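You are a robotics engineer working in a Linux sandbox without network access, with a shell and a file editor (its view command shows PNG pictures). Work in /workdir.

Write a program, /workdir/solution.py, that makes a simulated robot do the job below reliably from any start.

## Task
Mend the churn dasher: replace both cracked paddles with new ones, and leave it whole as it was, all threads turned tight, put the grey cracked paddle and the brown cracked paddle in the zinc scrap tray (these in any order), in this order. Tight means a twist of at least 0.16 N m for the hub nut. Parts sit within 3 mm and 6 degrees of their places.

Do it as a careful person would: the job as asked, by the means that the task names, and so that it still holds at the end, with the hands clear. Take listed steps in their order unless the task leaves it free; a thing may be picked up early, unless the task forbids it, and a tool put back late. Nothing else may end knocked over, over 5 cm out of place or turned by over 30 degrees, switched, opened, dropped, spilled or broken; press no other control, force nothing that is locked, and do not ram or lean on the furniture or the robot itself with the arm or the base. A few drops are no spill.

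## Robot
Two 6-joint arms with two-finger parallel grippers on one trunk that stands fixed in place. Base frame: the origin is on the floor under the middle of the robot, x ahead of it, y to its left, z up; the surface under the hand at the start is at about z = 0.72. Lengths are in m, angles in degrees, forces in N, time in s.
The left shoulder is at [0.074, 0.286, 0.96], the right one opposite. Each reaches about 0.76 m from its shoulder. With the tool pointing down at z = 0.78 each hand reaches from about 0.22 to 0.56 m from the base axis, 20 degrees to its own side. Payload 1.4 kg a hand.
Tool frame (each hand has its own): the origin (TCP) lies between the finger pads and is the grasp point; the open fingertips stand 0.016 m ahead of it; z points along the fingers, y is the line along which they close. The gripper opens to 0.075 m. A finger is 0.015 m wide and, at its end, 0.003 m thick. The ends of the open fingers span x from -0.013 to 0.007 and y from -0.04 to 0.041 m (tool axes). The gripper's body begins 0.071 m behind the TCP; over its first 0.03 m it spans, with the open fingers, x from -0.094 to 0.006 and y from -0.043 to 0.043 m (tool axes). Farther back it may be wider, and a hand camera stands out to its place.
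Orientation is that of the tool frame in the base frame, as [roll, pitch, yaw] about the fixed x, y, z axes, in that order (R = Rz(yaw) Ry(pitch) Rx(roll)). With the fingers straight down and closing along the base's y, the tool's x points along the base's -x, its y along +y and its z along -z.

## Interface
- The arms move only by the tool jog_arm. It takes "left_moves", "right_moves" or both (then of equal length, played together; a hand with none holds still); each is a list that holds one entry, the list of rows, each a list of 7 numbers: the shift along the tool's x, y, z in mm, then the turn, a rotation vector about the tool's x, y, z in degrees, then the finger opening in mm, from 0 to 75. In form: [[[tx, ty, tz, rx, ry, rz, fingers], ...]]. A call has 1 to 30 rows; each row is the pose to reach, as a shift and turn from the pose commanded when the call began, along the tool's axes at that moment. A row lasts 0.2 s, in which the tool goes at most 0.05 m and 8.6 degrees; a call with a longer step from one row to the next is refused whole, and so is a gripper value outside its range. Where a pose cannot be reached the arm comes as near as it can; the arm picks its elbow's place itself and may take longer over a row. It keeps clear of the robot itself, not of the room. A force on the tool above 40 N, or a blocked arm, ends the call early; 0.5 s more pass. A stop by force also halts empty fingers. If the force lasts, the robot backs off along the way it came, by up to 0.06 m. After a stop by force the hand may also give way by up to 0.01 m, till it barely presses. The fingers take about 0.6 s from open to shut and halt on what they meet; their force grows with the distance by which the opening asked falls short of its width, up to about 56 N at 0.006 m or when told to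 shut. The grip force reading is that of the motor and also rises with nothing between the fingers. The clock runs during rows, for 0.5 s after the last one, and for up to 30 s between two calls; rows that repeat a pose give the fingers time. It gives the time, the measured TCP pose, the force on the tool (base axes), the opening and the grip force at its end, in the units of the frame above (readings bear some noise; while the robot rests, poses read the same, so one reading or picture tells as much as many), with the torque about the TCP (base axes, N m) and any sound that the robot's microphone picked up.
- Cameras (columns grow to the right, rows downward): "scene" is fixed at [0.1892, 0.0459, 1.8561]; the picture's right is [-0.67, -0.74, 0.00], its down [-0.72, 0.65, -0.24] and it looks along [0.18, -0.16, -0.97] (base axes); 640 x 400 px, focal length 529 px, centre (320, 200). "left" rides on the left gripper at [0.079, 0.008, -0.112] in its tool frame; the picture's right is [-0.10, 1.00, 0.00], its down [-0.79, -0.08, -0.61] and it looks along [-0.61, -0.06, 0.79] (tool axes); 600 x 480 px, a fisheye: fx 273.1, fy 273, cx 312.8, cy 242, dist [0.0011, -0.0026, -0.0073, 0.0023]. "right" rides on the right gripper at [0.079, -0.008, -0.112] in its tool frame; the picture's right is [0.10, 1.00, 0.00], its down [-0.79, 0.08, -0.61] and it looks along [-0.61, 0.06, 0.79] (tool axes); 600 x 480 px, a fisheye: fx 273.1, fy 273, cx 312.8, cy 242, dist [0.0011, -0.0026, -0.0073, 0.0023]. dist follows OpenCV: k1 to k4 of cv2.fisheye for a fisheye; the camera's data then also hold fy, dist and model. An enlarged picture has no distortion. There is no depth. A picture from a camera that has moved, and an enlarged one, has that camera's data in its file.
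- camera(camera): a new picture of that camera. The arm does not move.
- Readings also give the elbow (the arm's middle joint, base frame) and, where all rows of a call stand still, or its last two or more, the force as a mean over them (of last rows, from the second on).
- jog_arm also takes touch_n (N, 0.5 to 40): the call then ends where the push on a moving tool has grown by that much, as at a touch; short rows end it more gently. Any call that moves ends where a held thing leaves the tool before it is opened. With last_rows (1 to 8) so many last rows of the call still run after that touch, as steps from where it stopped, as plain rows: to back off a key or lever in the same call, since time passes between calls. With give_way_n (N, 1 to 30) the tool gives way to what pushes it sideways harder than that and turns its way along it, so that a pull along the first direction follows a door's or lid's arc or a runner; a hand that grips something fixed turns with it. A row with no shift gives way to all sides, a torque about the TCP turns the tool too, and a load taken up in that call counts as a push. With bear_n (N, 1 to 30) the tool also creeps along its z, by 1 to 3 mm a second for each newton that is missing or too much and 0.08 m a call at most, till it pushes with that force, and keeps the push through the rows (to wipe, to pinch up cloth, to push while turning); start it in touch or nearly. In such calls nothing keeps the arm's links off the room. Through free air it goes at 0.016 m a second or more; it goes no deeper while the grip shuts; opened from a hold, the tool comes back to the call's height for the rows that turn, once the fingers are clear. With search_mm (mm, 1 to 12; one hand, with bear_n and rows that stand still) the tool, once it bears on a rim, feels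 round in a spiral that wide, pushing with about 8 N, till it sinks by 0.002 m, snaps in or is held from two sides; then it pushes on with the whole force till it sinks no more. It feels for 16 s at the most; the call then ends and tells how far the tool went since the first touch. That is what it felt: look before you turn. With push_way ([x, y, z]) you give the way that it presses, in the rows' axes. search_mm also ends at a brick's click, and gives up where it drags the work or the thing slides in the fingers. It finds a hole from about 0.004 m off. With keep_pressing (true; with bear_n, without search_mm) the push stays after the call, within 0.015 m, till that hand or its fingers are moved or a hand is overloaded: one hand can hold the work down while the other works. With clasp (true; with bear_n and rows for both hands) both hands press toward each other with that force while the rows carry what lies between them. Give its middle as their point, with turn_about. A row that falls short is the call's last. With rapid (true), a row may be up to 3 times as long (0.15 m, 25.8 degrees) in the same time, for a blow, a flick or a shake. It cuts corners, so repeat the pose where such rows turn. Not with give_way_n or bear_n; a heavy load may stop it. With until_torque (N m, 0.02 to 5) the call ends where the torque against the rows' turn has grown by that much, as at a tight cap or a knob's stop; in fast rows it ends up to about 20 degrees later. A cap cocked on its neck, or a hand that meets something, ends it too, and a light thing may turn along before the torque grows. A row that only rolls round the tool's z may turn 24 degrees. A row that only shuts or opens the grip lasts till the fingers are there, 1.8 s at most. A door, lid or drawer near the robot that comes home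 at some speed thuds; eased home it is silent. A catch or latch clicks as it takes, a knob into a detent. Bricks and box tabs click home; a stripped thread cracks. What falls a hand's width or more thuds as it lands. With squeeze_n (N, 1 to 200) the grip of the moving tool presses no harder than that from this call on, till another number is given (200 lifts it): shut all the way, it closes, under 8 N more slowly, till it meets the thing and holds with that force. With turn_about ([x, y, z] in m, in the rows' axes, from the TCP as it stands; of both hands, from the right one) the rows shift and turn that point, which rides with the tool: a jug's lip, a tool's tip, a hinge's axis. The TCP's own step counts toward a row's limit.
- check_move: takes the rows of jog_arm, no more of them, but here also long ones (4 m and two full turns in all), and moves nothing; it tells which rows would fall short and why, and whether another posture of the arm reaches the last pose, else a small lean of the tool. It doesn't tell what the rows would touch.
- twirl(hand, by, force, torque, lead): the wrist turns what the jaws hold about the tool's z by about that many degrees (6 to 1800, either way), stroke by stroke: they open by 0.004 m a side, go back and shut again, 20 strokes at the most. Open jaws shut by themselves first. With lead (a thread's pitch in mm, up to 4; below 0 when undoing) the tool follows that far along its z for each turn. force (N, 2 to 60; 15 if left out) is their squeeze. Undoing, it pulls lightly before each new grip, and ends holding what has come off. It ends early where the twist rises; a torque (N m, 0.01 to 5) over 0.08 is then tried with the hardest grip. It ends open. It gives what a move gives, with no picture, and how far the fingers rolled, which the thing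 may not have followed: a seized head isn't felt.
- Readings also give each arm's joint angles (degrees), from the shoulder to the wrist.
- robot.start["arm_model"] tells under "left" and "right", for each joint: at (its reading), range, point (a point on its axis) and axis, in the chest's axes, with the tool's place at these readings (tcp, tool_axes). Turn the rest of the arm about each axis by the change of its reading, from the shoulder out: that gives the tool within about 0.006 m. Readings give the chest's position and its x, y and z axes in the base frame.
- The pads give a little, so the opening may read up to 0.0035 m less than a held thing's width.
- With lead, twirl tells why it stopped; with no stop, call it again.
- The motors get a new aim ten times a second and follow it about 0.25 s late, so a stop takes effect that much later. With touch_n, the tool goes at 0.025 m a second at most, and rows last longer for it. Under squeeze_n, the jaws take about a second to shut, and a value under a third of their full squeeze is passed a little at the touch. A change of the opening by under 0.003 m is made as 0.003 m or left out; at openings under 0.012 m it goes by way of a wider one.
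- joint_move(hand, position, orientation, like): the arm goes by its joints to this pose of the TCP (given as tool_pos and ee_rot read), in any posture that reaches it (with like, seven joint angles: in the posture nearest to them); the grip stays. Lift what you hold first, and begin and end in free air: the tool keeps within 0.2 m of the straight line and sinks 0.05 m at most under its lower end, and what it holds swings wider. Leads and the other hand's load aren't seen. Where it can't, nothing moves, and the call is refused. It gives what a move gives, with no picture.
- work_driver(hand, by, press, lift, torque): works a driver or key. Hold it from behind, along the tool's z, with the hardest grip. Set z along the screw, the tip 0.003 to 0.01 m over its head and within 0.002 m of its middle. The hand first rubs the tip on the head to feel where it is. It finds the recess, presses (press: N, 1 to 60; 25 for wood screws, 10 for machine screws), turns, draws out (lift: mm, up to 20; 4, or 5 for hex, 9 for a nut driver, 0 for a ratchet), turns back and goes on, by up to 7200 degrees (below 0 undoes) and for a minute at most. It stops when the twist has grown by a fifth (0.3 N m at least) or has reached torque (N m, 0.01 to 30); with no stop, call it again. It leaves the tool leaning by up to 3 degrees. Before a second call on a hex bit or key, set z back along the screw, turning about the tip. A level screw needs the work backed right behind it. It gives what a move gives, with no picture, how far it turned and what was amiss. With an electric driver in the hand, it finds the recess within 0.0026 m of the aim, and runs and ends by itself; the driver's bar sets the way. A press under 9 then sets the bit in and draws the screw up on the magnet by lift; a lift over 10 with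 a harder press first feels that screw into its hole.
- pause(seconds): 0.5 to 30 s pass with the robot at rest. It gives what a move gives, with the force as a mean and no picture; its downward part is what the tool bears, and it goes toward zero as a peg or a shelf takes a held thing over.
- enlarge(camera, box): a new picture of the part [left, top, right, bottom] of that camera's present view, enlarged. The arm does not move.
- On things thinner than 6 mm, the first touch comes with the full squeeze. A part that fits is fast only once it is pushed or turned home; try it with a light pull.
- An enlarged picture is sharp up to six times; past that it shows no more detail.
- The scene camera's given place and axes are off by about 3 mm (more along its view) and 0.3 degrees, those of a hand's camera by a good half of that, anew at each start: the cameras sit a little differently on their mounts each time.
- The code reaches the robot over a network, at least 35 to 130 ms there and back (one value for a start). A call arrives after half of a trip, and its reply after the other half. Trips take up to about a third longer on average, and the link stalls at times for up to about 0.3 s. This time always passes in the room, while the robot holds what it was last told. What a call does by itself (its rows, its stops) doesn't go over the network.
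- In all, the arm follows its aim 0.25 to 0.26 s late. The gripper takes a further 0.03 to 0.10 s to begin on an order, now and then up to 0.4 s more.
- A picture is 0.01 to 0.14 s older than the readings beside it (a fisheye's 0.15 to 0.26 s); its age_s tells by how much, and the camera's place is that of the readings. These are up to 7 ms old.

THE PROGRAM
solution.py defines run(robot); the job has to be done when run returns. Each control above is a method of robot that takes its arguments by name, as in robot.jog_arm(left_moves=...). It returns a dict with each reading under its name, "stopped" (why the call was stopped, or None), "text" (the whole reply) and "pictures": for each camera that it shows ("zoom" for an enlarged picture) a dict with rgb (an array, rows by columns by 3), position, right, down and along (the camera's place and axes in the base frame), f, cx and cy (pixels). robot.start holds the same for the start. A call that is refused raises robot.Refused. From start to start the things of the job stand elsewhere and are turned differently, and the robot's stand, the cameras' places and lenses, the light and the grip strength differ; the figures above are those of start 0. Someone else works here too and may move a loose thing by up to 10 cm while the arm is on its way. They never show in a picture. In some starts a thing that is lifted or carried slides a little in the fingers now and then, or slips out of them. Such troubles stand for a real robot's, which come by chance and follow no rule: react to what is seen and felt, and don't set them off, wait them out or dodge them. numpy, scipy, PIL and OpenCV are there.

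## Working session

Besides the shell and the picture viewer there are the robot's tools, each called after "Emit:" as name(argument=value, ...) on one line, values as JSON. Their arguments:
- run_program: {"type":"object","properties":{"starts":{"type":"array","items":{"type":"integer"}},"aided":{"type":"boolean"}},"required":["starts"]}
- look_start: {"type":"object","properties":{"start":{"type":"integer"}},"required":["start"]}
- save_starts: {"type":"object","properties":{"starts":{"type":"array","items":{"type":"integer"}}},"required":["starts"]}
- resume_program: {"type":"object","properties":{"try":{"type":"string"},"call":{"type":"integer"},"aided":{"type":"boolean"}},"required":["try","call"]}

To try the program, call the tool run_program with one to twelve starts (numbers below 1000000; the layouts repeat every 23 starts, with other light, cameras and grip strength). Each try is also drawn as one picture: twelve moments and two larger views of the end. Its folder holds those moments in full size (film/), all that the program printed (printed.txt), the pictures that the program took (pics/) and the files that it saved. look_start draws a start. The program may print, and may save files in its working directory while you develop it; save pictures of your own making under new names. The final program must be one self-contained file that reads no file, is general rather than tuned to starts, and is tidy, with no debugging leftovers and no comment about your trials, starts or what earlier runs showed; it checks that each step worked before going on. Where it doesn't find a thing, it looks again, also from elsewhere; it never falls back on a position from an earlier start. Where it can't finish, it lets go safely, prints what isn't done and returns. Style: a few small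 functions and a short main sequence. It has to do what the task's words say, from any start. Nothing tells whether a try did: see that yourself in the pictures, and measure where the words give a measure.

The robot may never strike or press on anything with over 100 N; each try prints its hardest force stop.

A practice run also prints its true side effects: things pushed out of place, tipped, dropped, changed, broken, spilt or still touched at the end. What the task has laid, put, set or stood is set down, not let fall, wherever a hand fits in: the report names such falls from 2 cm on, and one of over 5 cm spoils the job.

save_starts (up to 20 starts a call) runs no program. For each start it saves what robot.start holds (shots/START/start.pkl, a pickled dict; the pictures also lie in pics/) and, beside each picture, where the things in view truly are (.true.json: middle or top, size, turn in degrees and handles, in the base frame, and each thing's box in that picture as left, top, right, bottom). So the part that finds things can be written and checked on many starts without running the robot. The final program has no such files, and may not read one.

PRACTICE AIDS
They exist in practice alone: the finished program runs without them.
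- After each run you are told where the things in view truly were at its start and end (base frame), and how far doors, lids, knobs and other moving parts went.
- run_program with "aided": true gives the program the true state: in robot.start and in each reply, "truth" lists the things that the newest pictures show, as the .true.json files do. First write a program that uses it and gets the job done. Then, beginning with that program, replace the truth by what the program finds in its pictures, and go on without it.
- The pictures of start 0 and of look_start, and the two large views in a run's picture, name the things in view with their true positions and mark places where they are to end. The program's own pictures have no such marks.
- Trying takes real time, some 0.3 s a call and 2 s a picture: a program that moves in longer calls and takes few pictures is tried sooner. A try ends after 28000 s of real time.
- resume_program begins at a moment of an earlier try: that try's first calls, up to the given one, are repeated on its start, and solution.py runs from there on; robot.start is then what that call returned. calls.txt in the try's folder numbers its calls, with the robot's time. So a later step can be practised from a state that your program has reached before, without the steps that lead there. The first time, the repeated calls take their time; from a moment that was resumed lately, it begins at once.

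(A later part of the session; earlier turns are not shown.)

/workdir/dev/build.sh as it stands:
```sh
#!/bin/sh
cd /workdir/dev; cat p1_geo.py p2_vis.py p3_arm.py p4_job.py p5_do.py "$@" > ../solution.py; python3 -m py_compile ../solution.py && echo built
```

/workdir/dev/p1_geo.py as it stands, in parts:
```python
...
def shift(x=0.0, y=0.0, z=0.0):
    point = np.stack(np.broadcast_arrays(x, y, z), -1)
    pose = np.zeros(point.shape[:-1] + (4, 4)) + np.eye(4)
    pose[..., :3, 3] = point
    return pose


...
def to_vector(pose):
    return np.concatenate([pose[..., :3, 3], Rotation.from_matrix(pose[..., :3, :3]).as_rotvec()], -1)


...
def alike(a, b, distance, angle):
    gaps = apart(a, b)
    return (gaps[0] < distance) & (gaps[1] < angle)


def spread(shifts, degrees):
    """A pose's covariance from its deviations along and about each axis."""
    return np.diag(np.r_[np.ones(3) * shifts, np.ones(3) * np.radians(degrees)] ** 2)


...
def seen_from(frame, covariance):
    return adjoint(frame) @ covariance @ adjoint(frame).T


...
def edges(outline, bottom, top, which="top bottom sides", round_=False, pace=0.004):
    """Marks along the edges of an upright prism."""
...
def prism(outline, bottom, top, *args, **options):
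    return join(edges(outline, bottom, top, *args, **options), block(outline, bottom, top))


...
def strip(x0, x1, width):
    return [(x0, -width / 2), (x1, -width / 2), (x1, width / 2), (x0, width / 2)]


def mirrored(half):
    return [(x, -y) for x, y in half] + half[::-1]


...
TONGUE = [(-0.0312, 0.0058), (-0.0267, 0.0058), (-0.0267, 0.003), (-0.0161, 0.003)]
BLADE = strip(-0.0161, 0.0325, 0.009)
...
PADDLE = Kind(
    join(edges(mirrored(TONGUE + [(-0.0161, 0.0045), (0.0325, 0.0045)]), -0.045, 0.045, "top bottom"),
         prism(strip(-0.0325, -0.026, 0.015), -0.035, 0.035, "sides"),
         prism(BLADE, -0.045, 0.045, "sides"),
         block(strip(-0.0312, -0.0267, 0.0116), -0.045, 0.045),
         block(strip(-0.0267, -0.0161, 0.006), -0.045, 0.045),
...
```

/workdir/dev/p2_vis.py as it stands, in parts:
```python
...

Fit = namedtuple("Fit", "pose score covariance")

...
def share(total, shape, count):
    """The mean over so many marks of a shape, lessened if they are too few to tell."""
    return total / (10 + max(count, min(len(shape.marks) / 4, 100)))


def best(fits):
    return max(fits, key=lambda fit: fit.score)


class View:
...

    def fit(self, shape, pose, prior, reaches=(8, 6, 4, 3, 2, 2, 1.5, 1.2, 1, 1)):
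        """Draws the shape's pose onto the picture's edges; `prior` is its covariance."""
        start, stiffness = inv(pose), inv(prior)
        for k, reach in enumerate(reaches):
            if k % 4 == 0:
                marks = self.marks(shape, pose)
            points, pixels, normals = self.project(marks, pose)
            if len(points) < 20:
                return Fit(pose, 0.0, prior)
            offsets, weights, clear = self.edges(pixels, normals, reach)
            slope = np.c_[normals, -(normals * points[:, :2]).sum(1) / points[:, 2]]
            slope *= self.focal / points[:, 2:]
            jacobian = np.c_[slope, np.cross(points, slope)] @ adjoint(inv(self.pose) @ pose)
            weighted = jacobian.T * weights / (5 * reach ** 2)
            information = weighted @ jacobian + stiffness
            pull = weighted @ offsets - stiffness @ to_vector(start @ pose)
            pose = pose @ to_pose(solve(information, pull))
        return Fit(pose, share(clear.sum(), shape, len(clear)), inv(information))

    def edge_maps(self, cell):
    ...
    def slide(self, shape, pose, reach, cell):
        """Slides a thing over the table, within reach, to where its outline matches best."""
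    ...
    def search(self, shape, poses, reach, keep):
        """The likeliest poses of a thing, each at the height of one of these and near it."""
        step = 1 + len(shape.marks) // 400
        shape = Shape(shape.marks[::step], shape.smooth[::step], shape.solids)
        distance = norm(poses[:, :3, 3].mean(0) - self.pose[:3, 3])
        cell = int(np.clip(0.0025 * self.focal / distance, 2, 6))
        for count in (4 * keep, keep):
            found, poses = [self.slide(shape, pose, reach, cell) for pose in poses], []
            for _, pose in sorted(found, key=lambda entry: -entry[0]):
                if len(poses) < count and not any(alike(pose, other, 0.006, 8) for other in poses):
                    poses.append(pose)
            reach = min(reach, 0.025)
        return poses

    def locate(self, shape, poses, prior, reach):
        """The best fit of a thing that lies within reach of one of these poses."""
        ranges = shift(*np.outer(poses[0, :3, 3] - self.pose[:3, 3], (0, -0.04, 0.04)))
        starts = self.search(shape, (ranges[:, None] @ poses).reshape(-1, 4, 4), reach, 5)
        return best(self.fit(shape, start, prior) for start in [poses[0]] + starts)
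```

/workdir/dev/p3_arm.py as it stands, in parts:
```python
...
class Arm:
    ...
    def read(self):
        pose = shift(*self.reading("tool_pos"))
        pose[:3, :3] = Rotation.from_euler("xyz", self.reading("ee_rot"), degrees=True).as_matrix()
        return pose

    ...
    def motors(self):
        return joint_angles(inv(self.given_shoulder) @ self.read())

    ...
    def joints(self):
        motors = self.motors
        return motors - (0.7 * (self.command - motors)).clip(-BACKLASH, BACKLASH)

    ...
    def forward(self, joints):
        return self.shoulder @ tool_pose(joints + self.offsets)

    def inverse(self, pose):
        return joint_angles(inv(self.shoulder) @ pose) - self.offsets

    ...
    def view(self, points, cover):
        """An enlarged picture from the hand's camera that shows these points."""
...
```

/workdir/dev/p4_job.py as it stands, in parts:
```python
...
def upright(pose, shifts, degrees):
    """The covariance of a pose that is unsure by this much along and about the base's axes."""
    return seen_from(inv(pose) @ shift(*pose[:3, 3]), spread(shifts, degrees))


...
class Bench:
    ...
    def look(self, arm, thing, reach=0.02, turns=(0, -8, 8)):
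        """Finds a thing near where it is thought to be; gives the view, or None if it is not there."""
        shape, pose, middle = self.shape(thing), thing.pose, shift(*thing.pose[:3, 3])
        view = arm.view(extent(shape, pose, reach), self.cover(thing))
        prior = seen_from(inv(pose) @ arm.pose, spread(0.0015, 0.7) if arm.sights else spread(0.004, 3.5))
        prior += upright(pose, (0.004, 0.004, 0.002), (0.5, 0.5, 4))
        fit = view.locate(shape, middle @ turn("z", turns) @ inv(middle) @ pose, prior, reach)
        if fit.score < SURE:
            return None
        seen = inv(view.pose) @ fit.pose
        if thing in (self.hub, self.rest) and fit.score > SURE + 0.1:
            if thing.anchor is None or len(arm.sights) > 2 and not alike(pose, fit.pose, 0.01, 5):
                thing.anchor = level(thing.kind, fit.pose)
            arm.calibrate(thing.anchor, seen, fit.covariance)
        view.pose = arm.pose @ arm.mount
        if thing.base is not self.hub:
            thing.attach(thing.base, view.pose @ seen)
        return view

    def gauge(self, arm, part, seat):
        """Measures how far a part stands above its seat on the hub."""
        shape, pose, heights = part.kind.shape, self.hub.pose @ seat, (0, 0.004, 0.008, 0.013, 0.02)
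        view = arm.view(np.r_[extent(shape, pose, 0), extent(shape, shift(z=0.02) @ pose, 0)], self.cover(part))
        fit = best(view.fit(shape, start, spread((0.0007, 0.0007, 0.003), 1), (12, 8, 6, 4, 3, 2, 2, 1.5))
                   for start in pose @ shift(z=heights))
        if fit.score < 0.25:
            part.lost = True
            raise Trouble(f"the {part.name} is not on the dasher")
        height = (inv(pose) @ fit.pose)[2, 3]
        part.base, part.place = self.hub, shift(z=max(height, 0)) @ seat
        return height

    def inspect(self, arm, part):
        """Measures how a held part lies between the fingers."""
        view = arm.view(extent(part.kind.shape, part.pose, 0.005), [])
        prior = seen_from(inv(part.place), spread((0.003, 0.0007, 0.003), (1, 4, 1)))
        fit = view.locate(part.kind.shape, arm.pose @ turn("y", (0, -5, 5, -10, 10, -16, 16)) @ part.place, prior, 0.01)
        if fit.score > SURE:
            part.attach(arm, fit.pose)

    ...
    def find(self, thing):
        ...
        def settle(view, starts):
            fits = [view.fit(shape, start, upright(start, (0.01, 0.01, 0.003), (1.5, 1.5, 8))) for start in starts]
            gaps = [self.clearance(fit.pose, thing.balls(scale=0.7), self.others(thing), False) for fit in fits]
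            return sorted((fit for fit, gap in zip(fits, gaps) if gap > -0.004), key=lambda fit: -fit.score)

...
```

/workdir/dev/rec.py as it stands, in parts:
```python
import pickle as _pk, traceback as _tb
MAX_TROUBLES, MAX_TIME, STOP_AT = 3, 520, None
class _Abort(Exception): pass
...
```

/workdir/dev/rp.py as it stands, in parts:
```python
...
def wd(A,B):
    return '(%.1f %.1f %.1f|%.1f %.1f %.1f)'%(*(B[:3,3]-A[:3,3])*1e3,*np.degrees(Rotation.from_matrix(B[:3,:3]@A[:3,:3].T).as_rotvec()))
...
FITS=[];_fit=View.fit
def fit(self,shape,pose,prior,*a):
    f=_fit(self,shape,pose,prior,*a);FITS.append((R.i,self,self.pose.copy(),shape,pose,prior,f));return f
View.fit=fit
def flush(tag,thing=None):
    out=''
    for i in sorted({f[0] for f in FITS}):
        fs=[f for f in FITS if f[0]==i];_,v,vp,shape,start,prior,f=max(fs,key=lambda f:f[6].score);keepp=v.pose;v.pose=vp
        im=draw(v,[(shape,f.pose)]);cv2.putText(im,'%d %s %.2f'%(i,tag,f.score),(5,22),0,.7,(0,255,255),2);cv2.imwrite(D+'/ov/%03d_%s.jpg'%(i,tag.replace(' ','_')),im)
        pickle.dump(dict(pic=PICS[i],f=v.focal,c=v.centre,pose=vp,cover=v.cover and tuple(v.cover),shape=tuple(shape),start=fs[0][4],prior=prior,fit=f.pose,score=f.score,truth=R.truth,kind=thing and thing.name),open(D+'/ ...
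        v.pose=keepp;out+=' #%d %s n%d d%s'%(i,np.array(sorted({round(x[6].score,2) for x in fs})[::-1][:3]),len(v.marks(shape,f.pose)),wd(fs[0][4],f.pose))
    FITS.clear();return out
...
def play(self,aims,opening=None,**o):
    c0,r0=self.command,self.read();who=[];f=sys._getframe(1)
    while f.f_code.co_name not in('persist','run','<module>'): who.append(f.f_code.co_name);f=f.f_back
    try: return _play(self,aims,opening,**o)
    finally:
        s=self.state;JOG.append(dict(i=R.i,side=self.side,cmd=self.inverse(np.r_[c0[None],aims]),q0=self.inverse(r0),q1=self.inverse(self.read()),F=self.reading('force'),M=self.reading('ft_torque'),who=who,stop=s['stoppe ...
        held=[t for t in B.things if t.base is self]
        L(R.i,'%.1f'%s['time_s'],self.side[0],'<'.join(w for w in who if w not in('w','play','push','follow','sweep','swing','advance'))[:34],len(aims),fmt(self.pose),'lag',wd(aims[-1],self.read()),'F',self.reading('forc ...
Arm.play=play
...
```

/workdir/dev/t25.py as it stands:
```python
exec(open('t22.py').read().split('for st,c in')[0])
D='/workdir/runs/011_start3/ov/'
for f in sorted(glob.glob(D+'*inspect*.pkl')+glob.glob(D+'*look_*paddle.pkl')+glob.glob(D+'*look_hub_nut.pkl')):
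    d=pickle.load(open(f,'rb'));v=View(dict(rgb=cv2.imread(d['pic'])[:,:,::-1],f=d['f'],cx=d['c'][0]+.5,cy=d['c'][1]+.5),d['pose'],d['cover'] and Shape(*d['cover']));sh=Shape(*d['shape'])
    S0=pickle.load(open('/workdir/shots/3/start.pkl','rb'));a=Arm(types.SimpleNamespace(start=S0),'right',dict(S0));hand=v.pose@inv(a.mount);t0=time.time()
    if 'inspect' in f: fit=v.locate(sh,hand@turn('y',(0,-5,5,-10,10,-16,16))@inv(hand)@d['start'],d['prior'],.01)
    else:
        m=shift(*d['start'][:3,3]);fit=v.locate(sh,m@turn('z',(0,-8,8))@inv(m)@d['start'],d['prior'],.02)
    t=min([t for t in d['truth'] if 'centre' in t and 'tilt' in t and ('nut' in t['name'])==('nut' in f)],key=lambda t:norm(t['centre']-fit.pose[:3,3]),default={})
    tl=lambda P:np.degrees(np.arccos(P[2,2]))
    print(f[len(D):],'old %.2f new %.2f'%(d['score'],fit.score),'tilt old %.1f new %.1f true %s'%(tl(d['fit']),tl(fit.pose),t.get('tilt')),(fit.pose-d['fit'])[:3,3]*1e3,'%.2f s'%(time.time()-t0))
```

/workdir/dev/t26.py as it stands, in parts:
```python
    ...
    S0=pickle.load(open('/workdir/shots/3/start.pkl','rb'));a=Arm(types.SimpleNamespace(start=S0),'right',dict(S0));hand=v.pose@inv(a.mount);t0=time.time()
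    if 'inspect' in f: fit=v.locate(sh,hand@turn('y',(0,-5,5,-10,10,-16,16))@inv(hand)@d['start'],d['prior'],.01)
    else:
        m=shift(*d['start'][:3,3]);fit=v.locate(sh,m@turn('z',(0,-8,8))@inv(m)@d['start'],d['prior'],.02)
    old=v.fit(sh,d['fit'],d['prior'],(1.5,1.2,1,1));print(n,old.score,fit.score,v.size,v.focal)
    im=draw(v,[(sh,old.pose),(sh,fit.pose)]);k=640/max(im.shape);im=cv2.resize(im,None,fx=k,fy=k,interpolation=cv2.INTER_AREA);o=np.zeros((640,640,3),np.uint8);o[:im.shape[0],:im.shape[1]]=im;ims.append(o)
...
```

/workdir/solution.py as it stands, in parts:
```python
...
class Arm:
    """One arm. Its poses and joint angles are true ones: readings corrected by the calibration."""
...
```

View /workdir/v/a.png

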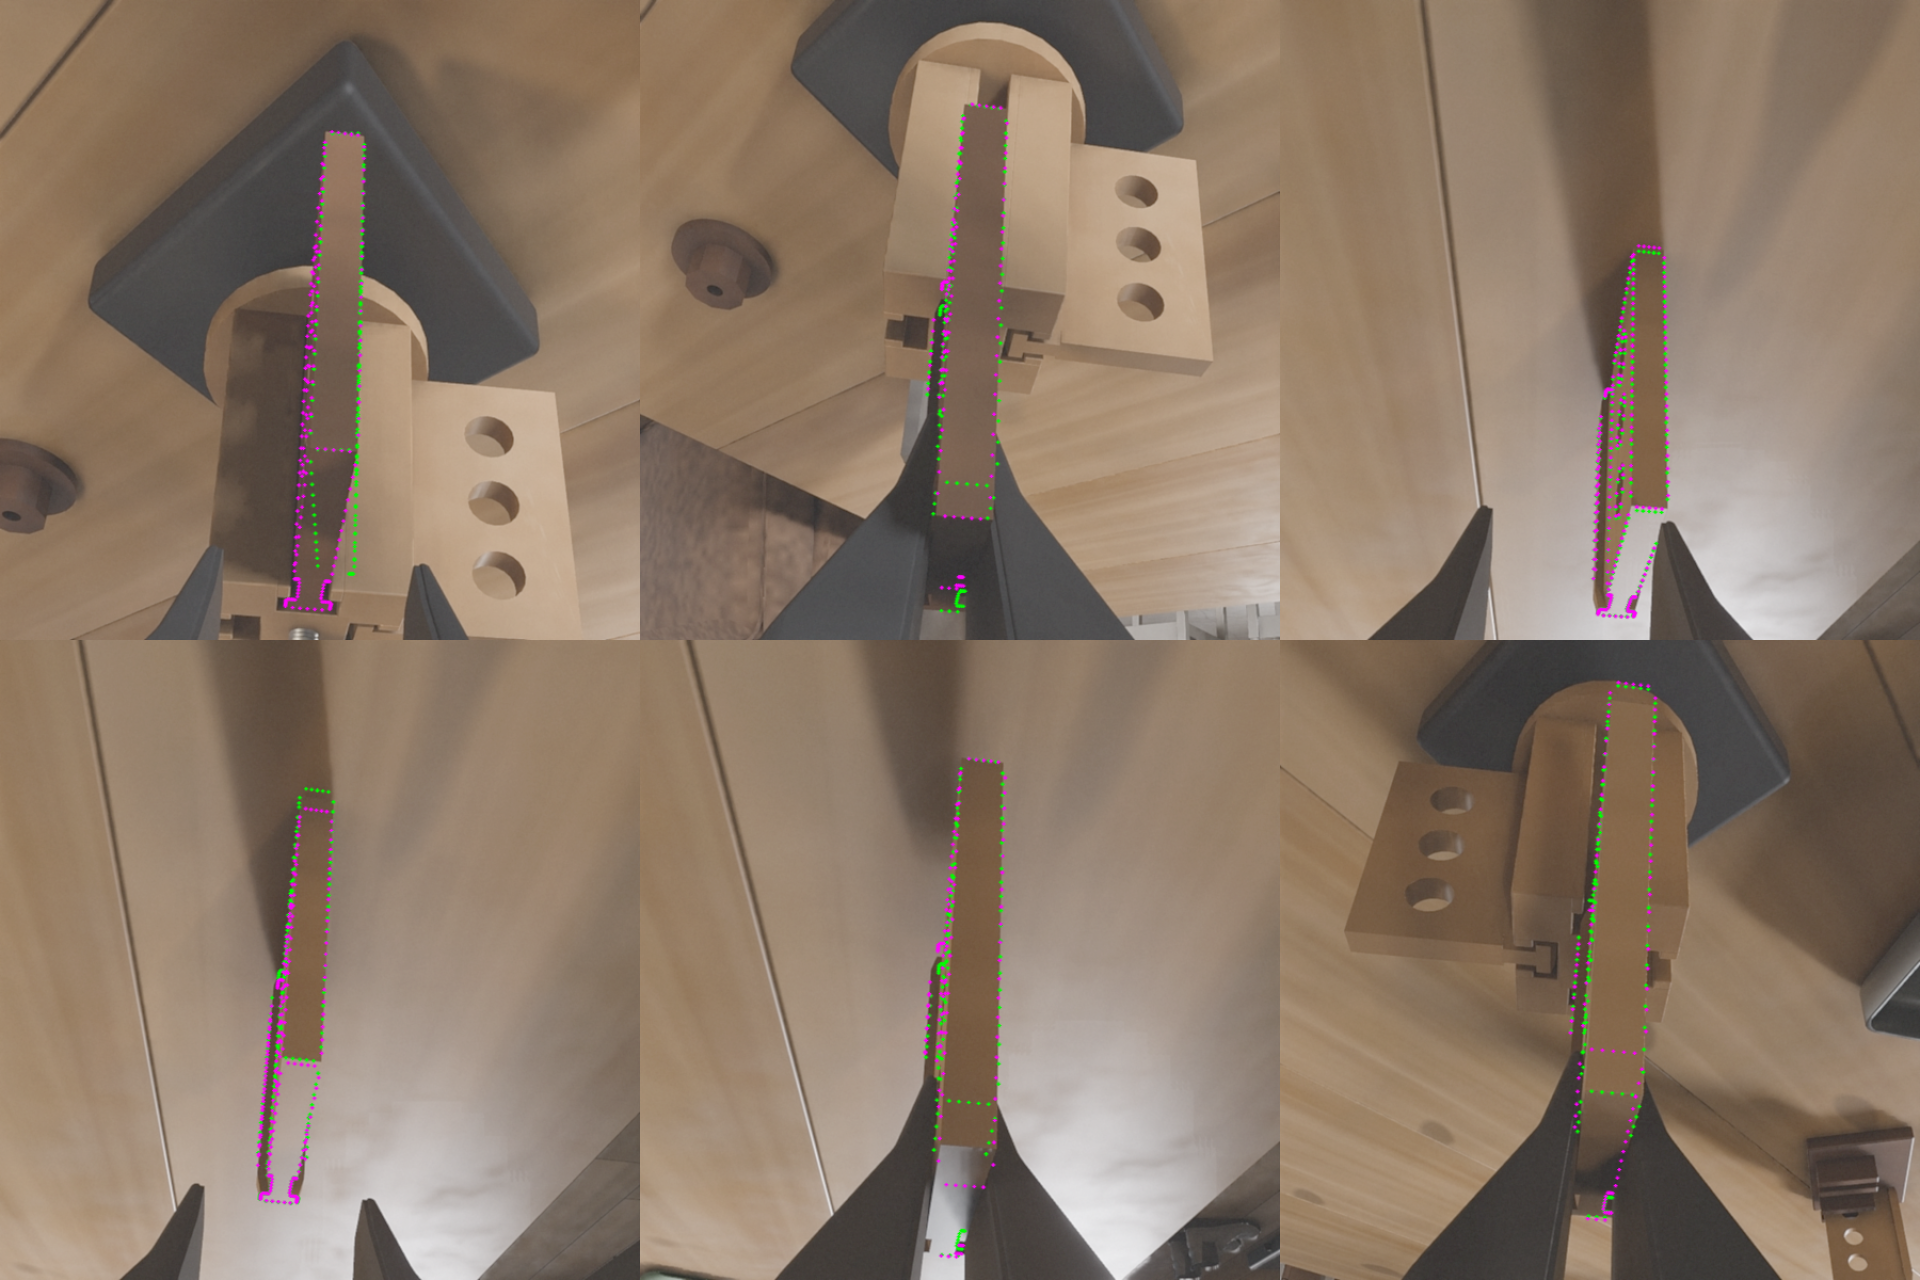

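```bash
cd /workdir/dev; cat > sub.py <<'EOF'
def sub(f,pairs):
    s=open(f).read()
    for a,b in pairs:
        assert s.count(a)==1,(f,a,s.count(a))
        s=s.replace(a,b)
    open(f,'w').write(s)
EOF
python3 - <<'EOF'
from sub import sub
sub('p1_geo.py',[('''         prism(strip(-0.0325, -0.026, 0.015), -0.035, 0.035, "sides"),
''','''         *[edges(mirrored([end]), -0.045, 0.045, "top bottom", pace=0.0009) for end in (TONGUE[0], BLADE[2])],
         prism(strip(-0.0325, -0.026, 0.015), -0.035, 0.035, "sides"),
''')])
sub('p2_vis.py',[
('''    def fit(self, shape, pose, prior, reaches=(8, 6, 4, 3, 2, 2, 1.5, 1.2, 1, 1)):
        """Draws the shape's pose onto the picture's edges; `prior` is its covariance."""
        start, stiffness = inv(pose), inv(prior)
        for k, reach in enumerate(reaches):
''','''    def fit(self, shape, pose, expected, prior):
        """Draws the shape's pose onto the picture's edges; `prior` is its covariance about the expected one."""
        start, stiffness = inv(expected), inv(prior)
        for k, reach in enumerate((10, 7, 5, 4, 3, 2, 2, 1.5, 1.2, 1, 1)):
'''),
('Fit = namedtuple("Fit", "pose score covariance")','Fit = namedtuple("Fit", "pose score covariance surprise")'),
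('return Fit(pose, 0.0, prior)','return Fit(pose, 0.0, prior, 0.0)'),
('''        return Fit(pose, share(clear.sum(), shape, len(clear)), inv(information))
''','''        gap = to_vector(start @ pose)
        return Fit(pose, share(clear.sum(), shape, len(clear)), inv(information), gap @ stiffness @ gap)
'''),
('key=lambda fit: fit.score)','key=lambda fit: fit.score - 0.004 * fit.surprise)'),
('''            found, poses = [self.slide(shape, pose, reach, cell) for pose in poses], []
''','''            found, poses = [self.slide(shape, pose, reach, cell) for pose in poses], []
            near = min(reach / 4, 0.006)
'''),
('alike(pose, other, 0.006, 8)','alike(pose, other, near, 1200 * near)'),
('self.fit(shape, start, prior) for start in [poses[0]] + starts','self.fit(shape, start, poses[0], prior) for start in [poses[0]] + starts'),
])
sub('p4_job.py',[
('upright(pose, (0.004, 0.004, 0.002), (0.5, 0.5, 4))','upright(pose, (reach / 2, reach / 2, 0.001), (0.5, 0.5, 5))'),
('''        shape, pose, heights = part.kind.shape, self.hub.pose @ seat, (0, 0.004, 0.008, 0.013, 0.02)
''','''        shape, pose = part.kind.shape, self.hub.pose @ seat
'''),
('''        fit = best(view.fit(shape, start, spread((0.0007, 0.0007, 0.003), 1), (12, 8, 6, 4, 3, 2, 2, 1.5))
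                   for start in pose @ shift(z=heights))
''','''        prior = spread((0.0007, 0.0007, 0.015), 1)
        fit = best(view.fit(shape, start, pose, prior) for start in pose @ shift(z=np.arange(0, 0.02, 0.0027)))
'''),
('spread((0.003, 0.0007, 0.003), (1, 4, 1))','spread((0.003, 0.0015, 0.003), (1, 5, 1))'),
('view.fit(shape, start, upright(','view.fit(shape, start, start, upright('),
])
sub('rp.py',[('''def fit(self,shape,pose,prior,*a):
    f=_fit(self,shape,pose,prior,*a);''','''def fit(self,shape,pose,exp,prior):
    f=_fit(self,shape,pose,exp,prior);'''),
('key=lambda f:f[6].score)','key=lambda f:f[6].score-.004*f[6].surprise)'),
('c0,r0=self.command,self.read();','c0,r0=self.command,self.motors;'),
("cmd=self.inverse(np.r_[c0[None],aims]),q0=self.inverse(r0),q1=self.inverse(self.read()),","cmd=np.r_[c0[None],aims],q0=r0,q1=self.motors,"),
("'lag',wd(aims[-1],self.read())","'err',wd(self.forward(TGT[0]),self.pose),'q',self.motors[2:3].round(0)"),
("JOG=[];","""TGT=[None];_follow=Arm.follow
def follow(self,joints,*a,**k): TGT[0]=joints[-1];return _follow(self,joints,*a,**k)
Arm.follow=follow
JOG=[];"""),
])
sub('rec.py',[('3, 520, None','8, 700, None')])
sub('t25.py',[("if 'inspect' in f: fit","if 'paddle' in f: sh=PADDLE.shape\n    pr=seen_from(inv(d['start'])@hand,spread((.003,.0015,.003),(1,5,1))) if 'inspect' in f else seen_from(inv(d['start'])@hand,spread(.0015,.7))+upright(d['start'],(.01,.01,.001),(.5,.5,5));d['prior']=pr\n    if 'inspect' in f: fit")])
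sub('t26.py',[("if 'inspect' in f: fit","if 'paddle' in f: sh=PADDLE.shape\n    pr=seen_from(inv(d['start'])@hand,spread((.003,.0015,.003),(1,5,1))) if 'inspect' in f else seen_from(inv(d['start'])@hand,spread(.0015,.7))+upright(d['start'],(.01,.01,.001),(.5,.5,5));d['prior']=pr\n    if 'inspect' in f: fit"),("d['fit'],d['prior'],(1.5,1.2,1,1)","d['fit'],d['fit'],d['prior']")])
EOF
OMP_NUM_THREADS=1 python3 t25.py;OMP_NUM_THREADS=1 python3 t26.py 069 074 108 110 117 121
```

```text
044_inspect_hub_nut.pkl old 0.49 new 0.42 tilt old 1.6 new 1.9 true 1 [-0.1  0.1 -0.2] 0.32 s
046_inspect_hub_nut.pkl old 0.50 new 0.41 tilt old 1.1 new 1.0 true 1 [ 0.1  0.2 -0.1] 0.88 s
051_look_hub_nut.pkl old 0.58 new 0.58 tilt old 0.8 new 0.7 true 0 [ 0.   0.1 -0. ] 0.41 s
054_look_grey_paddle.pkl old 0.72 new 0.77 tilt old 0.2 new 0.3 true 1 [-0.1 -0.1  0.1] 0.79 s
059_inspect_grey_paddle.pkl old 0.57 new 0.61 tilt old 2.3 new 1.5 true 1 [ 1.8  2.  -1.3] 0.46 s
061_inspect_grey_paddle.pkl old 0.63 new 0.69 tilt old 0.5 new 0.8 true 1 [ 1.3 -0.6 -0.6] 0.76 s
066_look_grey_paddle.pkl old 0.68 new 0.73 tilt old 0.4 new 0.4 true 0 [-0.1  0.   0. ] 0.52 s
069_look_brown_paddle.pkl old 0.62 new 0.70 tilt old 0.8 new 0.3 true 1 [-4.6 -1.3  3.3] 0.61 s
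074_inspect_brown_paddle.pkl old 0.61 new 0.71 tilt old 3.8 new 2.8 true 3 [ 0.7 -0.6  1.3] 0.77 s
076_inspect_brown_paddle.pkl old 0.68 new 0.68 tilt old 4.8 new 5.0 true 5 [ 0.1 -0.1 -0.2] 0.57 s
083_look_brown_paddle.pkl old 0.50 new 0.44 tilt old 1.3 new 1.2 true 0 [-0.3  0.2  0.3] 0.67 s
091_look_new_paddle.pkl old 0.72 new 0.75 tilt old 0.1 new 0.1 true 0 [-0.2  0.1  0.4] 0.53 s
098_inspect_new_paddle.pkl old 0.80 new 0.81 tilt old 0.8 new 0.8 true 1 [-0.1  0.1  0.1] 0.41 s
100_inspect_new_paddle.pkl old 0.73 new 0.73 tilt old 0.6 new 0.6 true 1 [0.2 0.2 0.2] 0.42 s
105_look_new_paddle.pkl old 0.73 new 0.80 tilt old 0.5 new 0.5 true 0 [0.  0.3 0.3] 0.55 s
108_look_new_paddle.pkl old 0.63 new 0.62 tilt old 0.4 new 0.1 true 0 [-0.  -1.1 -1.3] 0.57 s
110_look_new_paddle.pkl old 0.62 new 0.59 tilt old 0.4 new 0.4 true 0 [-0.   0.5 -0.3] 0.62 s
117_inspect_new_paddle.pkl old 0.54 new 0.39 tilt old 4.8 new 7.1 true 2 [-0.1  1.5 -4.1] 0.46 s
121_inspect_new_paddle.pkl old 0.68 new 0.61 tilt old 7.2 new 7.3 true 6 [-0.4 -0.5  0.4] 0.44 s
136_look_new_paddle.pkl old 0.71 new 0.71 tilt old 0.1 new 0.1 true 0 [-0.4  0.2  0.6] 0.55 s
142_inspect_new_paddle.pkl old 0.80 new 0.81 tilt old 1.2 new 1.2 true 1 [-0.2 -0.   0.1] 0.59 s
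144_inspect_new_paddle.pkl old 0.73 new 0.74 tilt old 0.6 new 0.5 true 1 [-0.   0.2  0.2] 0.65 s
149_look_new_paddle.pkl old 0.73 new 0.80 tilt old 0.5 new 0.5 true 0 [0.1 0.3 0.4] 1.10 s
152_look_new_paddle.pkl old 0.60 new 0.63 tilt old 0.2 new 0.1 true 0 [ 0.1 -0.4  0.4] 0.99 s
154_look_new_paddle.pkl old 0.65 new 0.66 tilt old 0.9 new 1.0 true 0 [ 0.  -0.1  0.1] 1.14 s
159_inspect_new_paddle.pkl old 0.72 new 0.64 tilt old 1.7 new 1.6 true 2 [ 0.1 -0.2  0.1] 0.76 s
163_inspect_new_paddle.pkl old 0.66 new 0.64 tilt old 1.0 new 1.1 true 1 [-0.1 -0.  -0. ] 0.76 s
172_look_hub_nut.pkl old 0.60 new 0.60 tilt old 1.2 new 1.2 true 0 [ 0.  0. -0.] 0.41 s
177_inspect_hub_nut.pkl old 0.25 new 0.46 tilt old 8.7 new 2.5 true 2 [-0.2 -0.5 -0.3] 0.32 s
181_inspect_hub_nut.pkl old 0.25 new 0.42 tilt old 2.7 new 7.3 true 8 [-0.3 -0.4 -0.3] 0.31 s
188_inspect_hub_nut.pkl old 0.24 new 0.41 tilt old 0.9 new 11.3 true 12 [-0.4 -0.7 -0. ] 0.31 s
195_inspect_hub_nut.pkl old 0.22 new 0.42 tilt old 2.2 new 13.0 true 13 [-0.5 -1.1  0.4] 0.30 s
246_look_brown_paddle.pkl old 0.32 new 0.73 tilt old 0.5 new 1.0 true 0 [ 0.6  0.1 -9.7] 0.70 s
251_look_brown_paddle.pkl old 0.10 new 0.05 tilt old 90.1 new 90.0 true 0 [38.6 14.8  0.7] 0.43 s
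069 0.5890400923755148 0.6978808603691775 [600 600] 712.3
074 0.53410274184941 0.7119025090647133 [600 600] 614.7
108 0.6729530379733252 0.6153802415644467 [600 600] 630.9
110 0.593004910602277 0.5931663192182038 [600 600] 591.3
117 0.40981355650298756 0.38629876980723454 [600 600] 608.9
121 0.6068964511900997 0.6137099949606708 [600 600] 628.4
```

View /workdir/v/a.png

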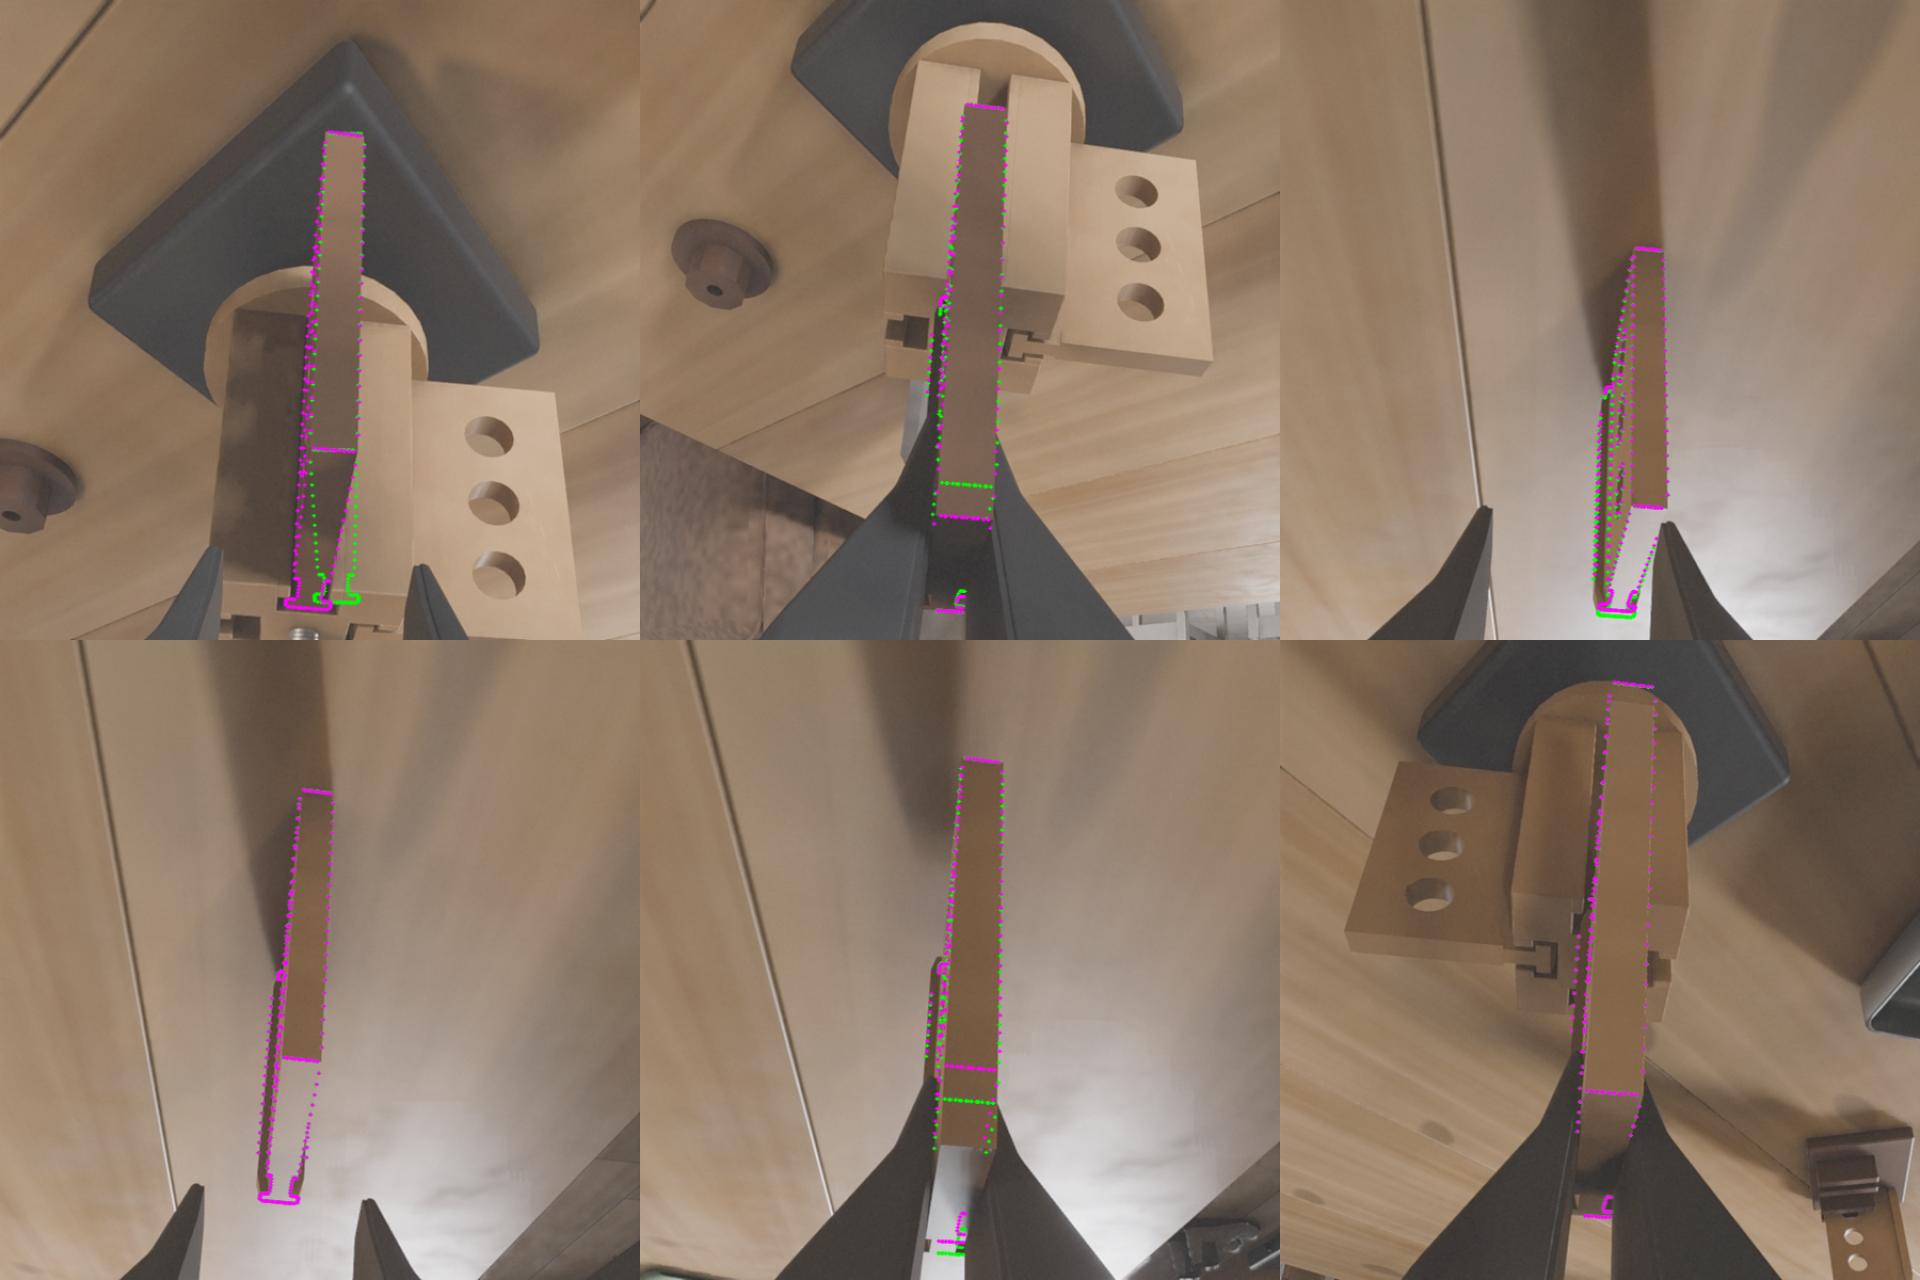

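```bash
cd /workdir/dev; python3 - <<'EOF'
from sub import sub
sub('p2_vis.py',[('(0, -0.04, 0.04)))','(0, -0.02, 0.02, -0.045, 0.045)))'),('reach, 5)','reach, 6)')])
EOF
OMP_NUM_THREADS=1 python3 t25.py | grep -v nut; (OMP_NUM_THREADS=1 python3 mock.py $(seq 0 11) > o1.txt &  OMP_NUM_THREADS=1 python3 mock.py $(seq 12 22) > o2.txt; wait); cat o1.txt o2.txt
```

```text
054_look_grey_paddle.pkl old 0.72 new 0.77 tilt old 0.2 new 0.3 true 1 [-0.1 -0.1  0.1] 0.63 s
059_inspect_grey_paddle.pkl old 0.57 new 0.61 tilt old 2.3 new 1.5 true 1 [ 1.8  1.9 -1.3] 0.54 s
061_inspect_grey_paddle.pkl old 0.63 new 0.69 tilt old 0.5 new 0.8 true 1 [ 1.3 -0.6 -0.7] 0.50 s
066_look_grey_paddle.pkl old 0.68 new 0.73 tilt old 0.4 new 0.4 true 0 [-0.1  0.   0. ] 0.70 s
069_look_brown_paddle.pkl old 0.62 new 0.70 tilt old 0.8 new 0.3 true 1 [-4.6 -1.3  3.3] 0.62 s
074_inspect_brown_paddle.pkl old 0.61 new 0.71 tilt old 3.8 new 2.8 true 3 [ 0.7 -0.6  1.3] 0.46 s
076_inspect_brown_paddle.pkl old 0.68 new 0.68 tilt old 4.8 new 5.0 true 5 [ 0.1 -0.1 -0.2] 0.48 s
083_look_brown_paddle.pkl old 0.50 new 0.44 tilt old 1.3 new 1.2 true 0 [-0.3  0.2  0.3] 0.71 s
091_look_new_paddle.pkl old 0.72 new 0.75 tilt old 0.1 new 0.1 true 0 [-0.2  0.1  0.4] 0.64 s
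098_inspect_new_paddle.pkl old 0.80 new 0.81 tilt old 0.8 new 0.8 true 1 [-0.1  0.1  0.1] 0.50 s
100_inspect_new_paddle.pkl old 0.73 new 0.73 tilt old 0.6 new 0.6 true 1 [0.2 0.2 0.2] 0.51 s
105_look_new_paddle.pkl old 0.73 new 0.80 tilt old 0.5 new 0.5 true 0 [0.  0.3 0.3] 0.65 s
108_look_new_paddle.pkl old 0.63 new 0.62 tilt old 0.4 new 0.1 true 0 [-0.  -1.  -1.3] 0.72 s
110_look_new_paddle.pkl old 0.62 new 0.59 tilt old 0.4 new 0.4 true 0 [-0.   0.5 -0.3] 0.68 s
117_inspect_new_paddle.pkl old 0.54 new 0.56 tilt old 4.8 new 0.7 true 2 [0.  4.  1.7] 0.46 s
121_inspect_new_paddle.pkl old 0.68 new 0.60 tilt old 7.2 new 7.2 true 6 [-0.3 -0.4  0.3] 0.44 s
136_look_new_paddle.pkl old 0.71 new 0.71 tilt old 0.1 new 0.1 true 0 [-0.4  0.2  0.6] 0.60 s
142_inspect_new_paddle.pkl old 0.80 new 0.81 tilt old 1.2 new 1.2 true 1 [-0.2 -0.   0.1] 0.45 s
144_inspect_new_paddle.pkl old 0.73 new 0.74 tilt old 0.6 new 0.5 true 1 [-0.   0.2  0.2] 0.67 s
149_look_new_paddle.pkl old 0.73 new 0.80 tilt old 0.5 new 0.5 true 0 [0.1 0.3 0.4] 0.59 s
152_look_new_paddle.pkl old 0.60 new 0.63 tilt old 0.2 new 0.1 true 0 [ 0.1 -0.4  0.4] 0.69 s
154_look_new_paddle.pkl old 0.65 new 0.66 tilt old 0.9 new 1.0 true 0 [ 0.  -0.1  0.1] 0.73 s
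159_inspect_new_paddle.pkl old 0.72 new 0.64 tilt old 1.7 new 1.6 true 2 [ 0.1 -0.2  0.1] 0.42 s
163_inspect_new_paddle.pkl old 0.66 new 0.64 tilt old 1.0 new 1.1 true 1 [-0.1 -0.  -0. ] 0.40 s
246_look_brown_paddle.pkl old 0.32 new 0.73 tilt old 0.5 new 1.0 true 0 [ 0.6  0.1 -9.7] 0.64 s
251_look_brown_paddle.pkl old 0.10 new 0.05 tilt old 90.1 new 90.0 true 0 [38.6 14.8  0.7] 0.47 s
0  t 439 calls 196 pics 62 cpu 4.8 clear 10(set_down) link 79 margin 9 huR7 crR8 crR8 neL9 neR8 neL9 neR8 huR9 crR4 crR7^ 
1  t 423 calls 188 pics 62 cpu 4.2 clear 10(set_down) link 71 margin 11 huR7 crR8 crR8 neL9 neR8 neL9 neR8 huR9 crR4 crR4 
2  t 444 calls 197 pics 62 cpu 4.7 clear 10(set_down) link 82 margin 10 huR7 crR8 crR8 neL9 neR8 neL9 neR8 huR9 crR4 crL4 
3  t 430 calls 188 pics 62 cpu 4.6 clear 5(clear_away) link 78 margin 12 huR7 crR9 crR8 neL9 neR8 neL9 neR8 huR9 crR4 crR3 
4  t 437 calls 190 pics 62 cpu 4.3 clear 10(set_down) link 88 margin 12 huR7 crR8 crR8 neL9 neR8 neL9 neR8 huR9 crL4 crR4 
5  t 446 calls 196 pics 62 cpu 4.7 clear 4(pick) link 28 margin 9 huR7 crR8 crR8 neL9 neR8 neL9 neR8 huR9 crR4 crR7^ 
6  t 443 calls 196 pics 62 cpu 5.1 clear 10(set_down) link 64 margin 11 huR7 crR8 crR8 neL8 neR8 neL9 neR8 huR9 crR4 crR4 
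7  t 445 calls 196 pics 62 cpu 5.1 clear 4(pick) link 28 margin 8 huR7 crR8 crR8 neL9 neR8 neL9 neR8 huR9 crR4 crR1 
8  t 443 calls 196 pics 62 cpu 3.8 clear 4(pick) link 28 margin 9 huR7 crR8 crR8 neL9 neR8 neL9 neR8 huR9 crR4 crR7^ 
9  t 434 calls 188 pics 62 cpu 4.2 clear 10(set_down) link 70 margin 12 huR7 crR8 crR8 neL9 neR8 neL9 neR8 huR9 crR4 crR4 
10  t 434 calls 188 pics 62 cpu 4.5 clear 10(set_down) link 74 margin 12 huR7 crR8 crR8 neL9 neR8 neL9 neR8 huR9 crR4 crR4 
11  t 462 calls 224 pics 62 cpu 4.2 clear 10(pick) link 56 margin 12 huR7 crR8 crR8 neL9 neR8 neL9 neR8 huR9 crR4 crR4 
12  t 434 calls 188 pics 62 cpu 3.8 clear 10(set_down) link 74 margin 12 huR7 crR8 crR8 neL9 neR8 neL9 neR8 huR9 crR4 crR7^ 
13  t 471 calls 233 pics 62 cpu 4.4 clear 1(set_down) link 68 margin 11 huR7 crR8 crL7 neL9 neR8 neL9 neR7 huR9 crL4 crL7^ 
14  t 459 calls 204 pics 62 cpu 4.7 clear 10(set_down) link 15 margin 7 huR7 crR8 crR8 neL8 neR8 neL9 neR8 huR9 crR4 crR7^ 
15  t 474 calls 233 pics 62 cpu 4.0 clear 2(set_down) link 68 margin 11 huR7 crR8 crL7 neL9 neR8 neL9 neR7 huR9 crL4 crL5^ 
16  t 431 calls 188 pics 62 cpu 4.1 clear 3(set_down) link 56 margin 12 huR7 crR8 crR7 neL9 neR8 neL9 neR8 huR9 crR4 crR4 
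17  t 475 calls 225 pics 62 cpu 4.1 clear 10(set_down) link 92 margin 11 huR7 crR8 crR8 neL9 neR8 neL9 neR8 huR9 crR4 crL7^ 
18  t 442 calls 196 pics 62 cpu 4.1 clear 10(set_down) link 64 margin 11 huR7 crR8 crR8 neL9 neR8 neL9 neR8 huR9 crR4 crR4 
19  t 435 calls 188 pics 62 cpu 4.0 clear 10(set_down) link 74 margin 12 huR7 crR8 crR8 neL9 neR8 neL9 neR8 huR9 crR4 crR7^ 
20  t 468 calls 232 pics 62 cpu 5.0 clear 10(clear_away) link 88 margin 11 huR7 crR8 crR8 neL9 neR8 neL9 neR7 huR9 crR4 crR7^ 
21  t 432 calls 188 pics 62 cpu 4.9 clear 10(set_down) link 74 margin 12 huR7 crR8 crR8 neL9 neR8 neL9 neR8 huR9 crR4 crR7^ 
22  t 470 calls 232 pics 62 cpu 4.7 clear 10(set_down) link 76 margin 11 huR7 crR8 crR8 neL9 neR8 neL9 neR7 huR9 crR4 crR7^ 
```

```bash
cd /workdir/dev; sh build.sh rec.py
```

```text
built
```

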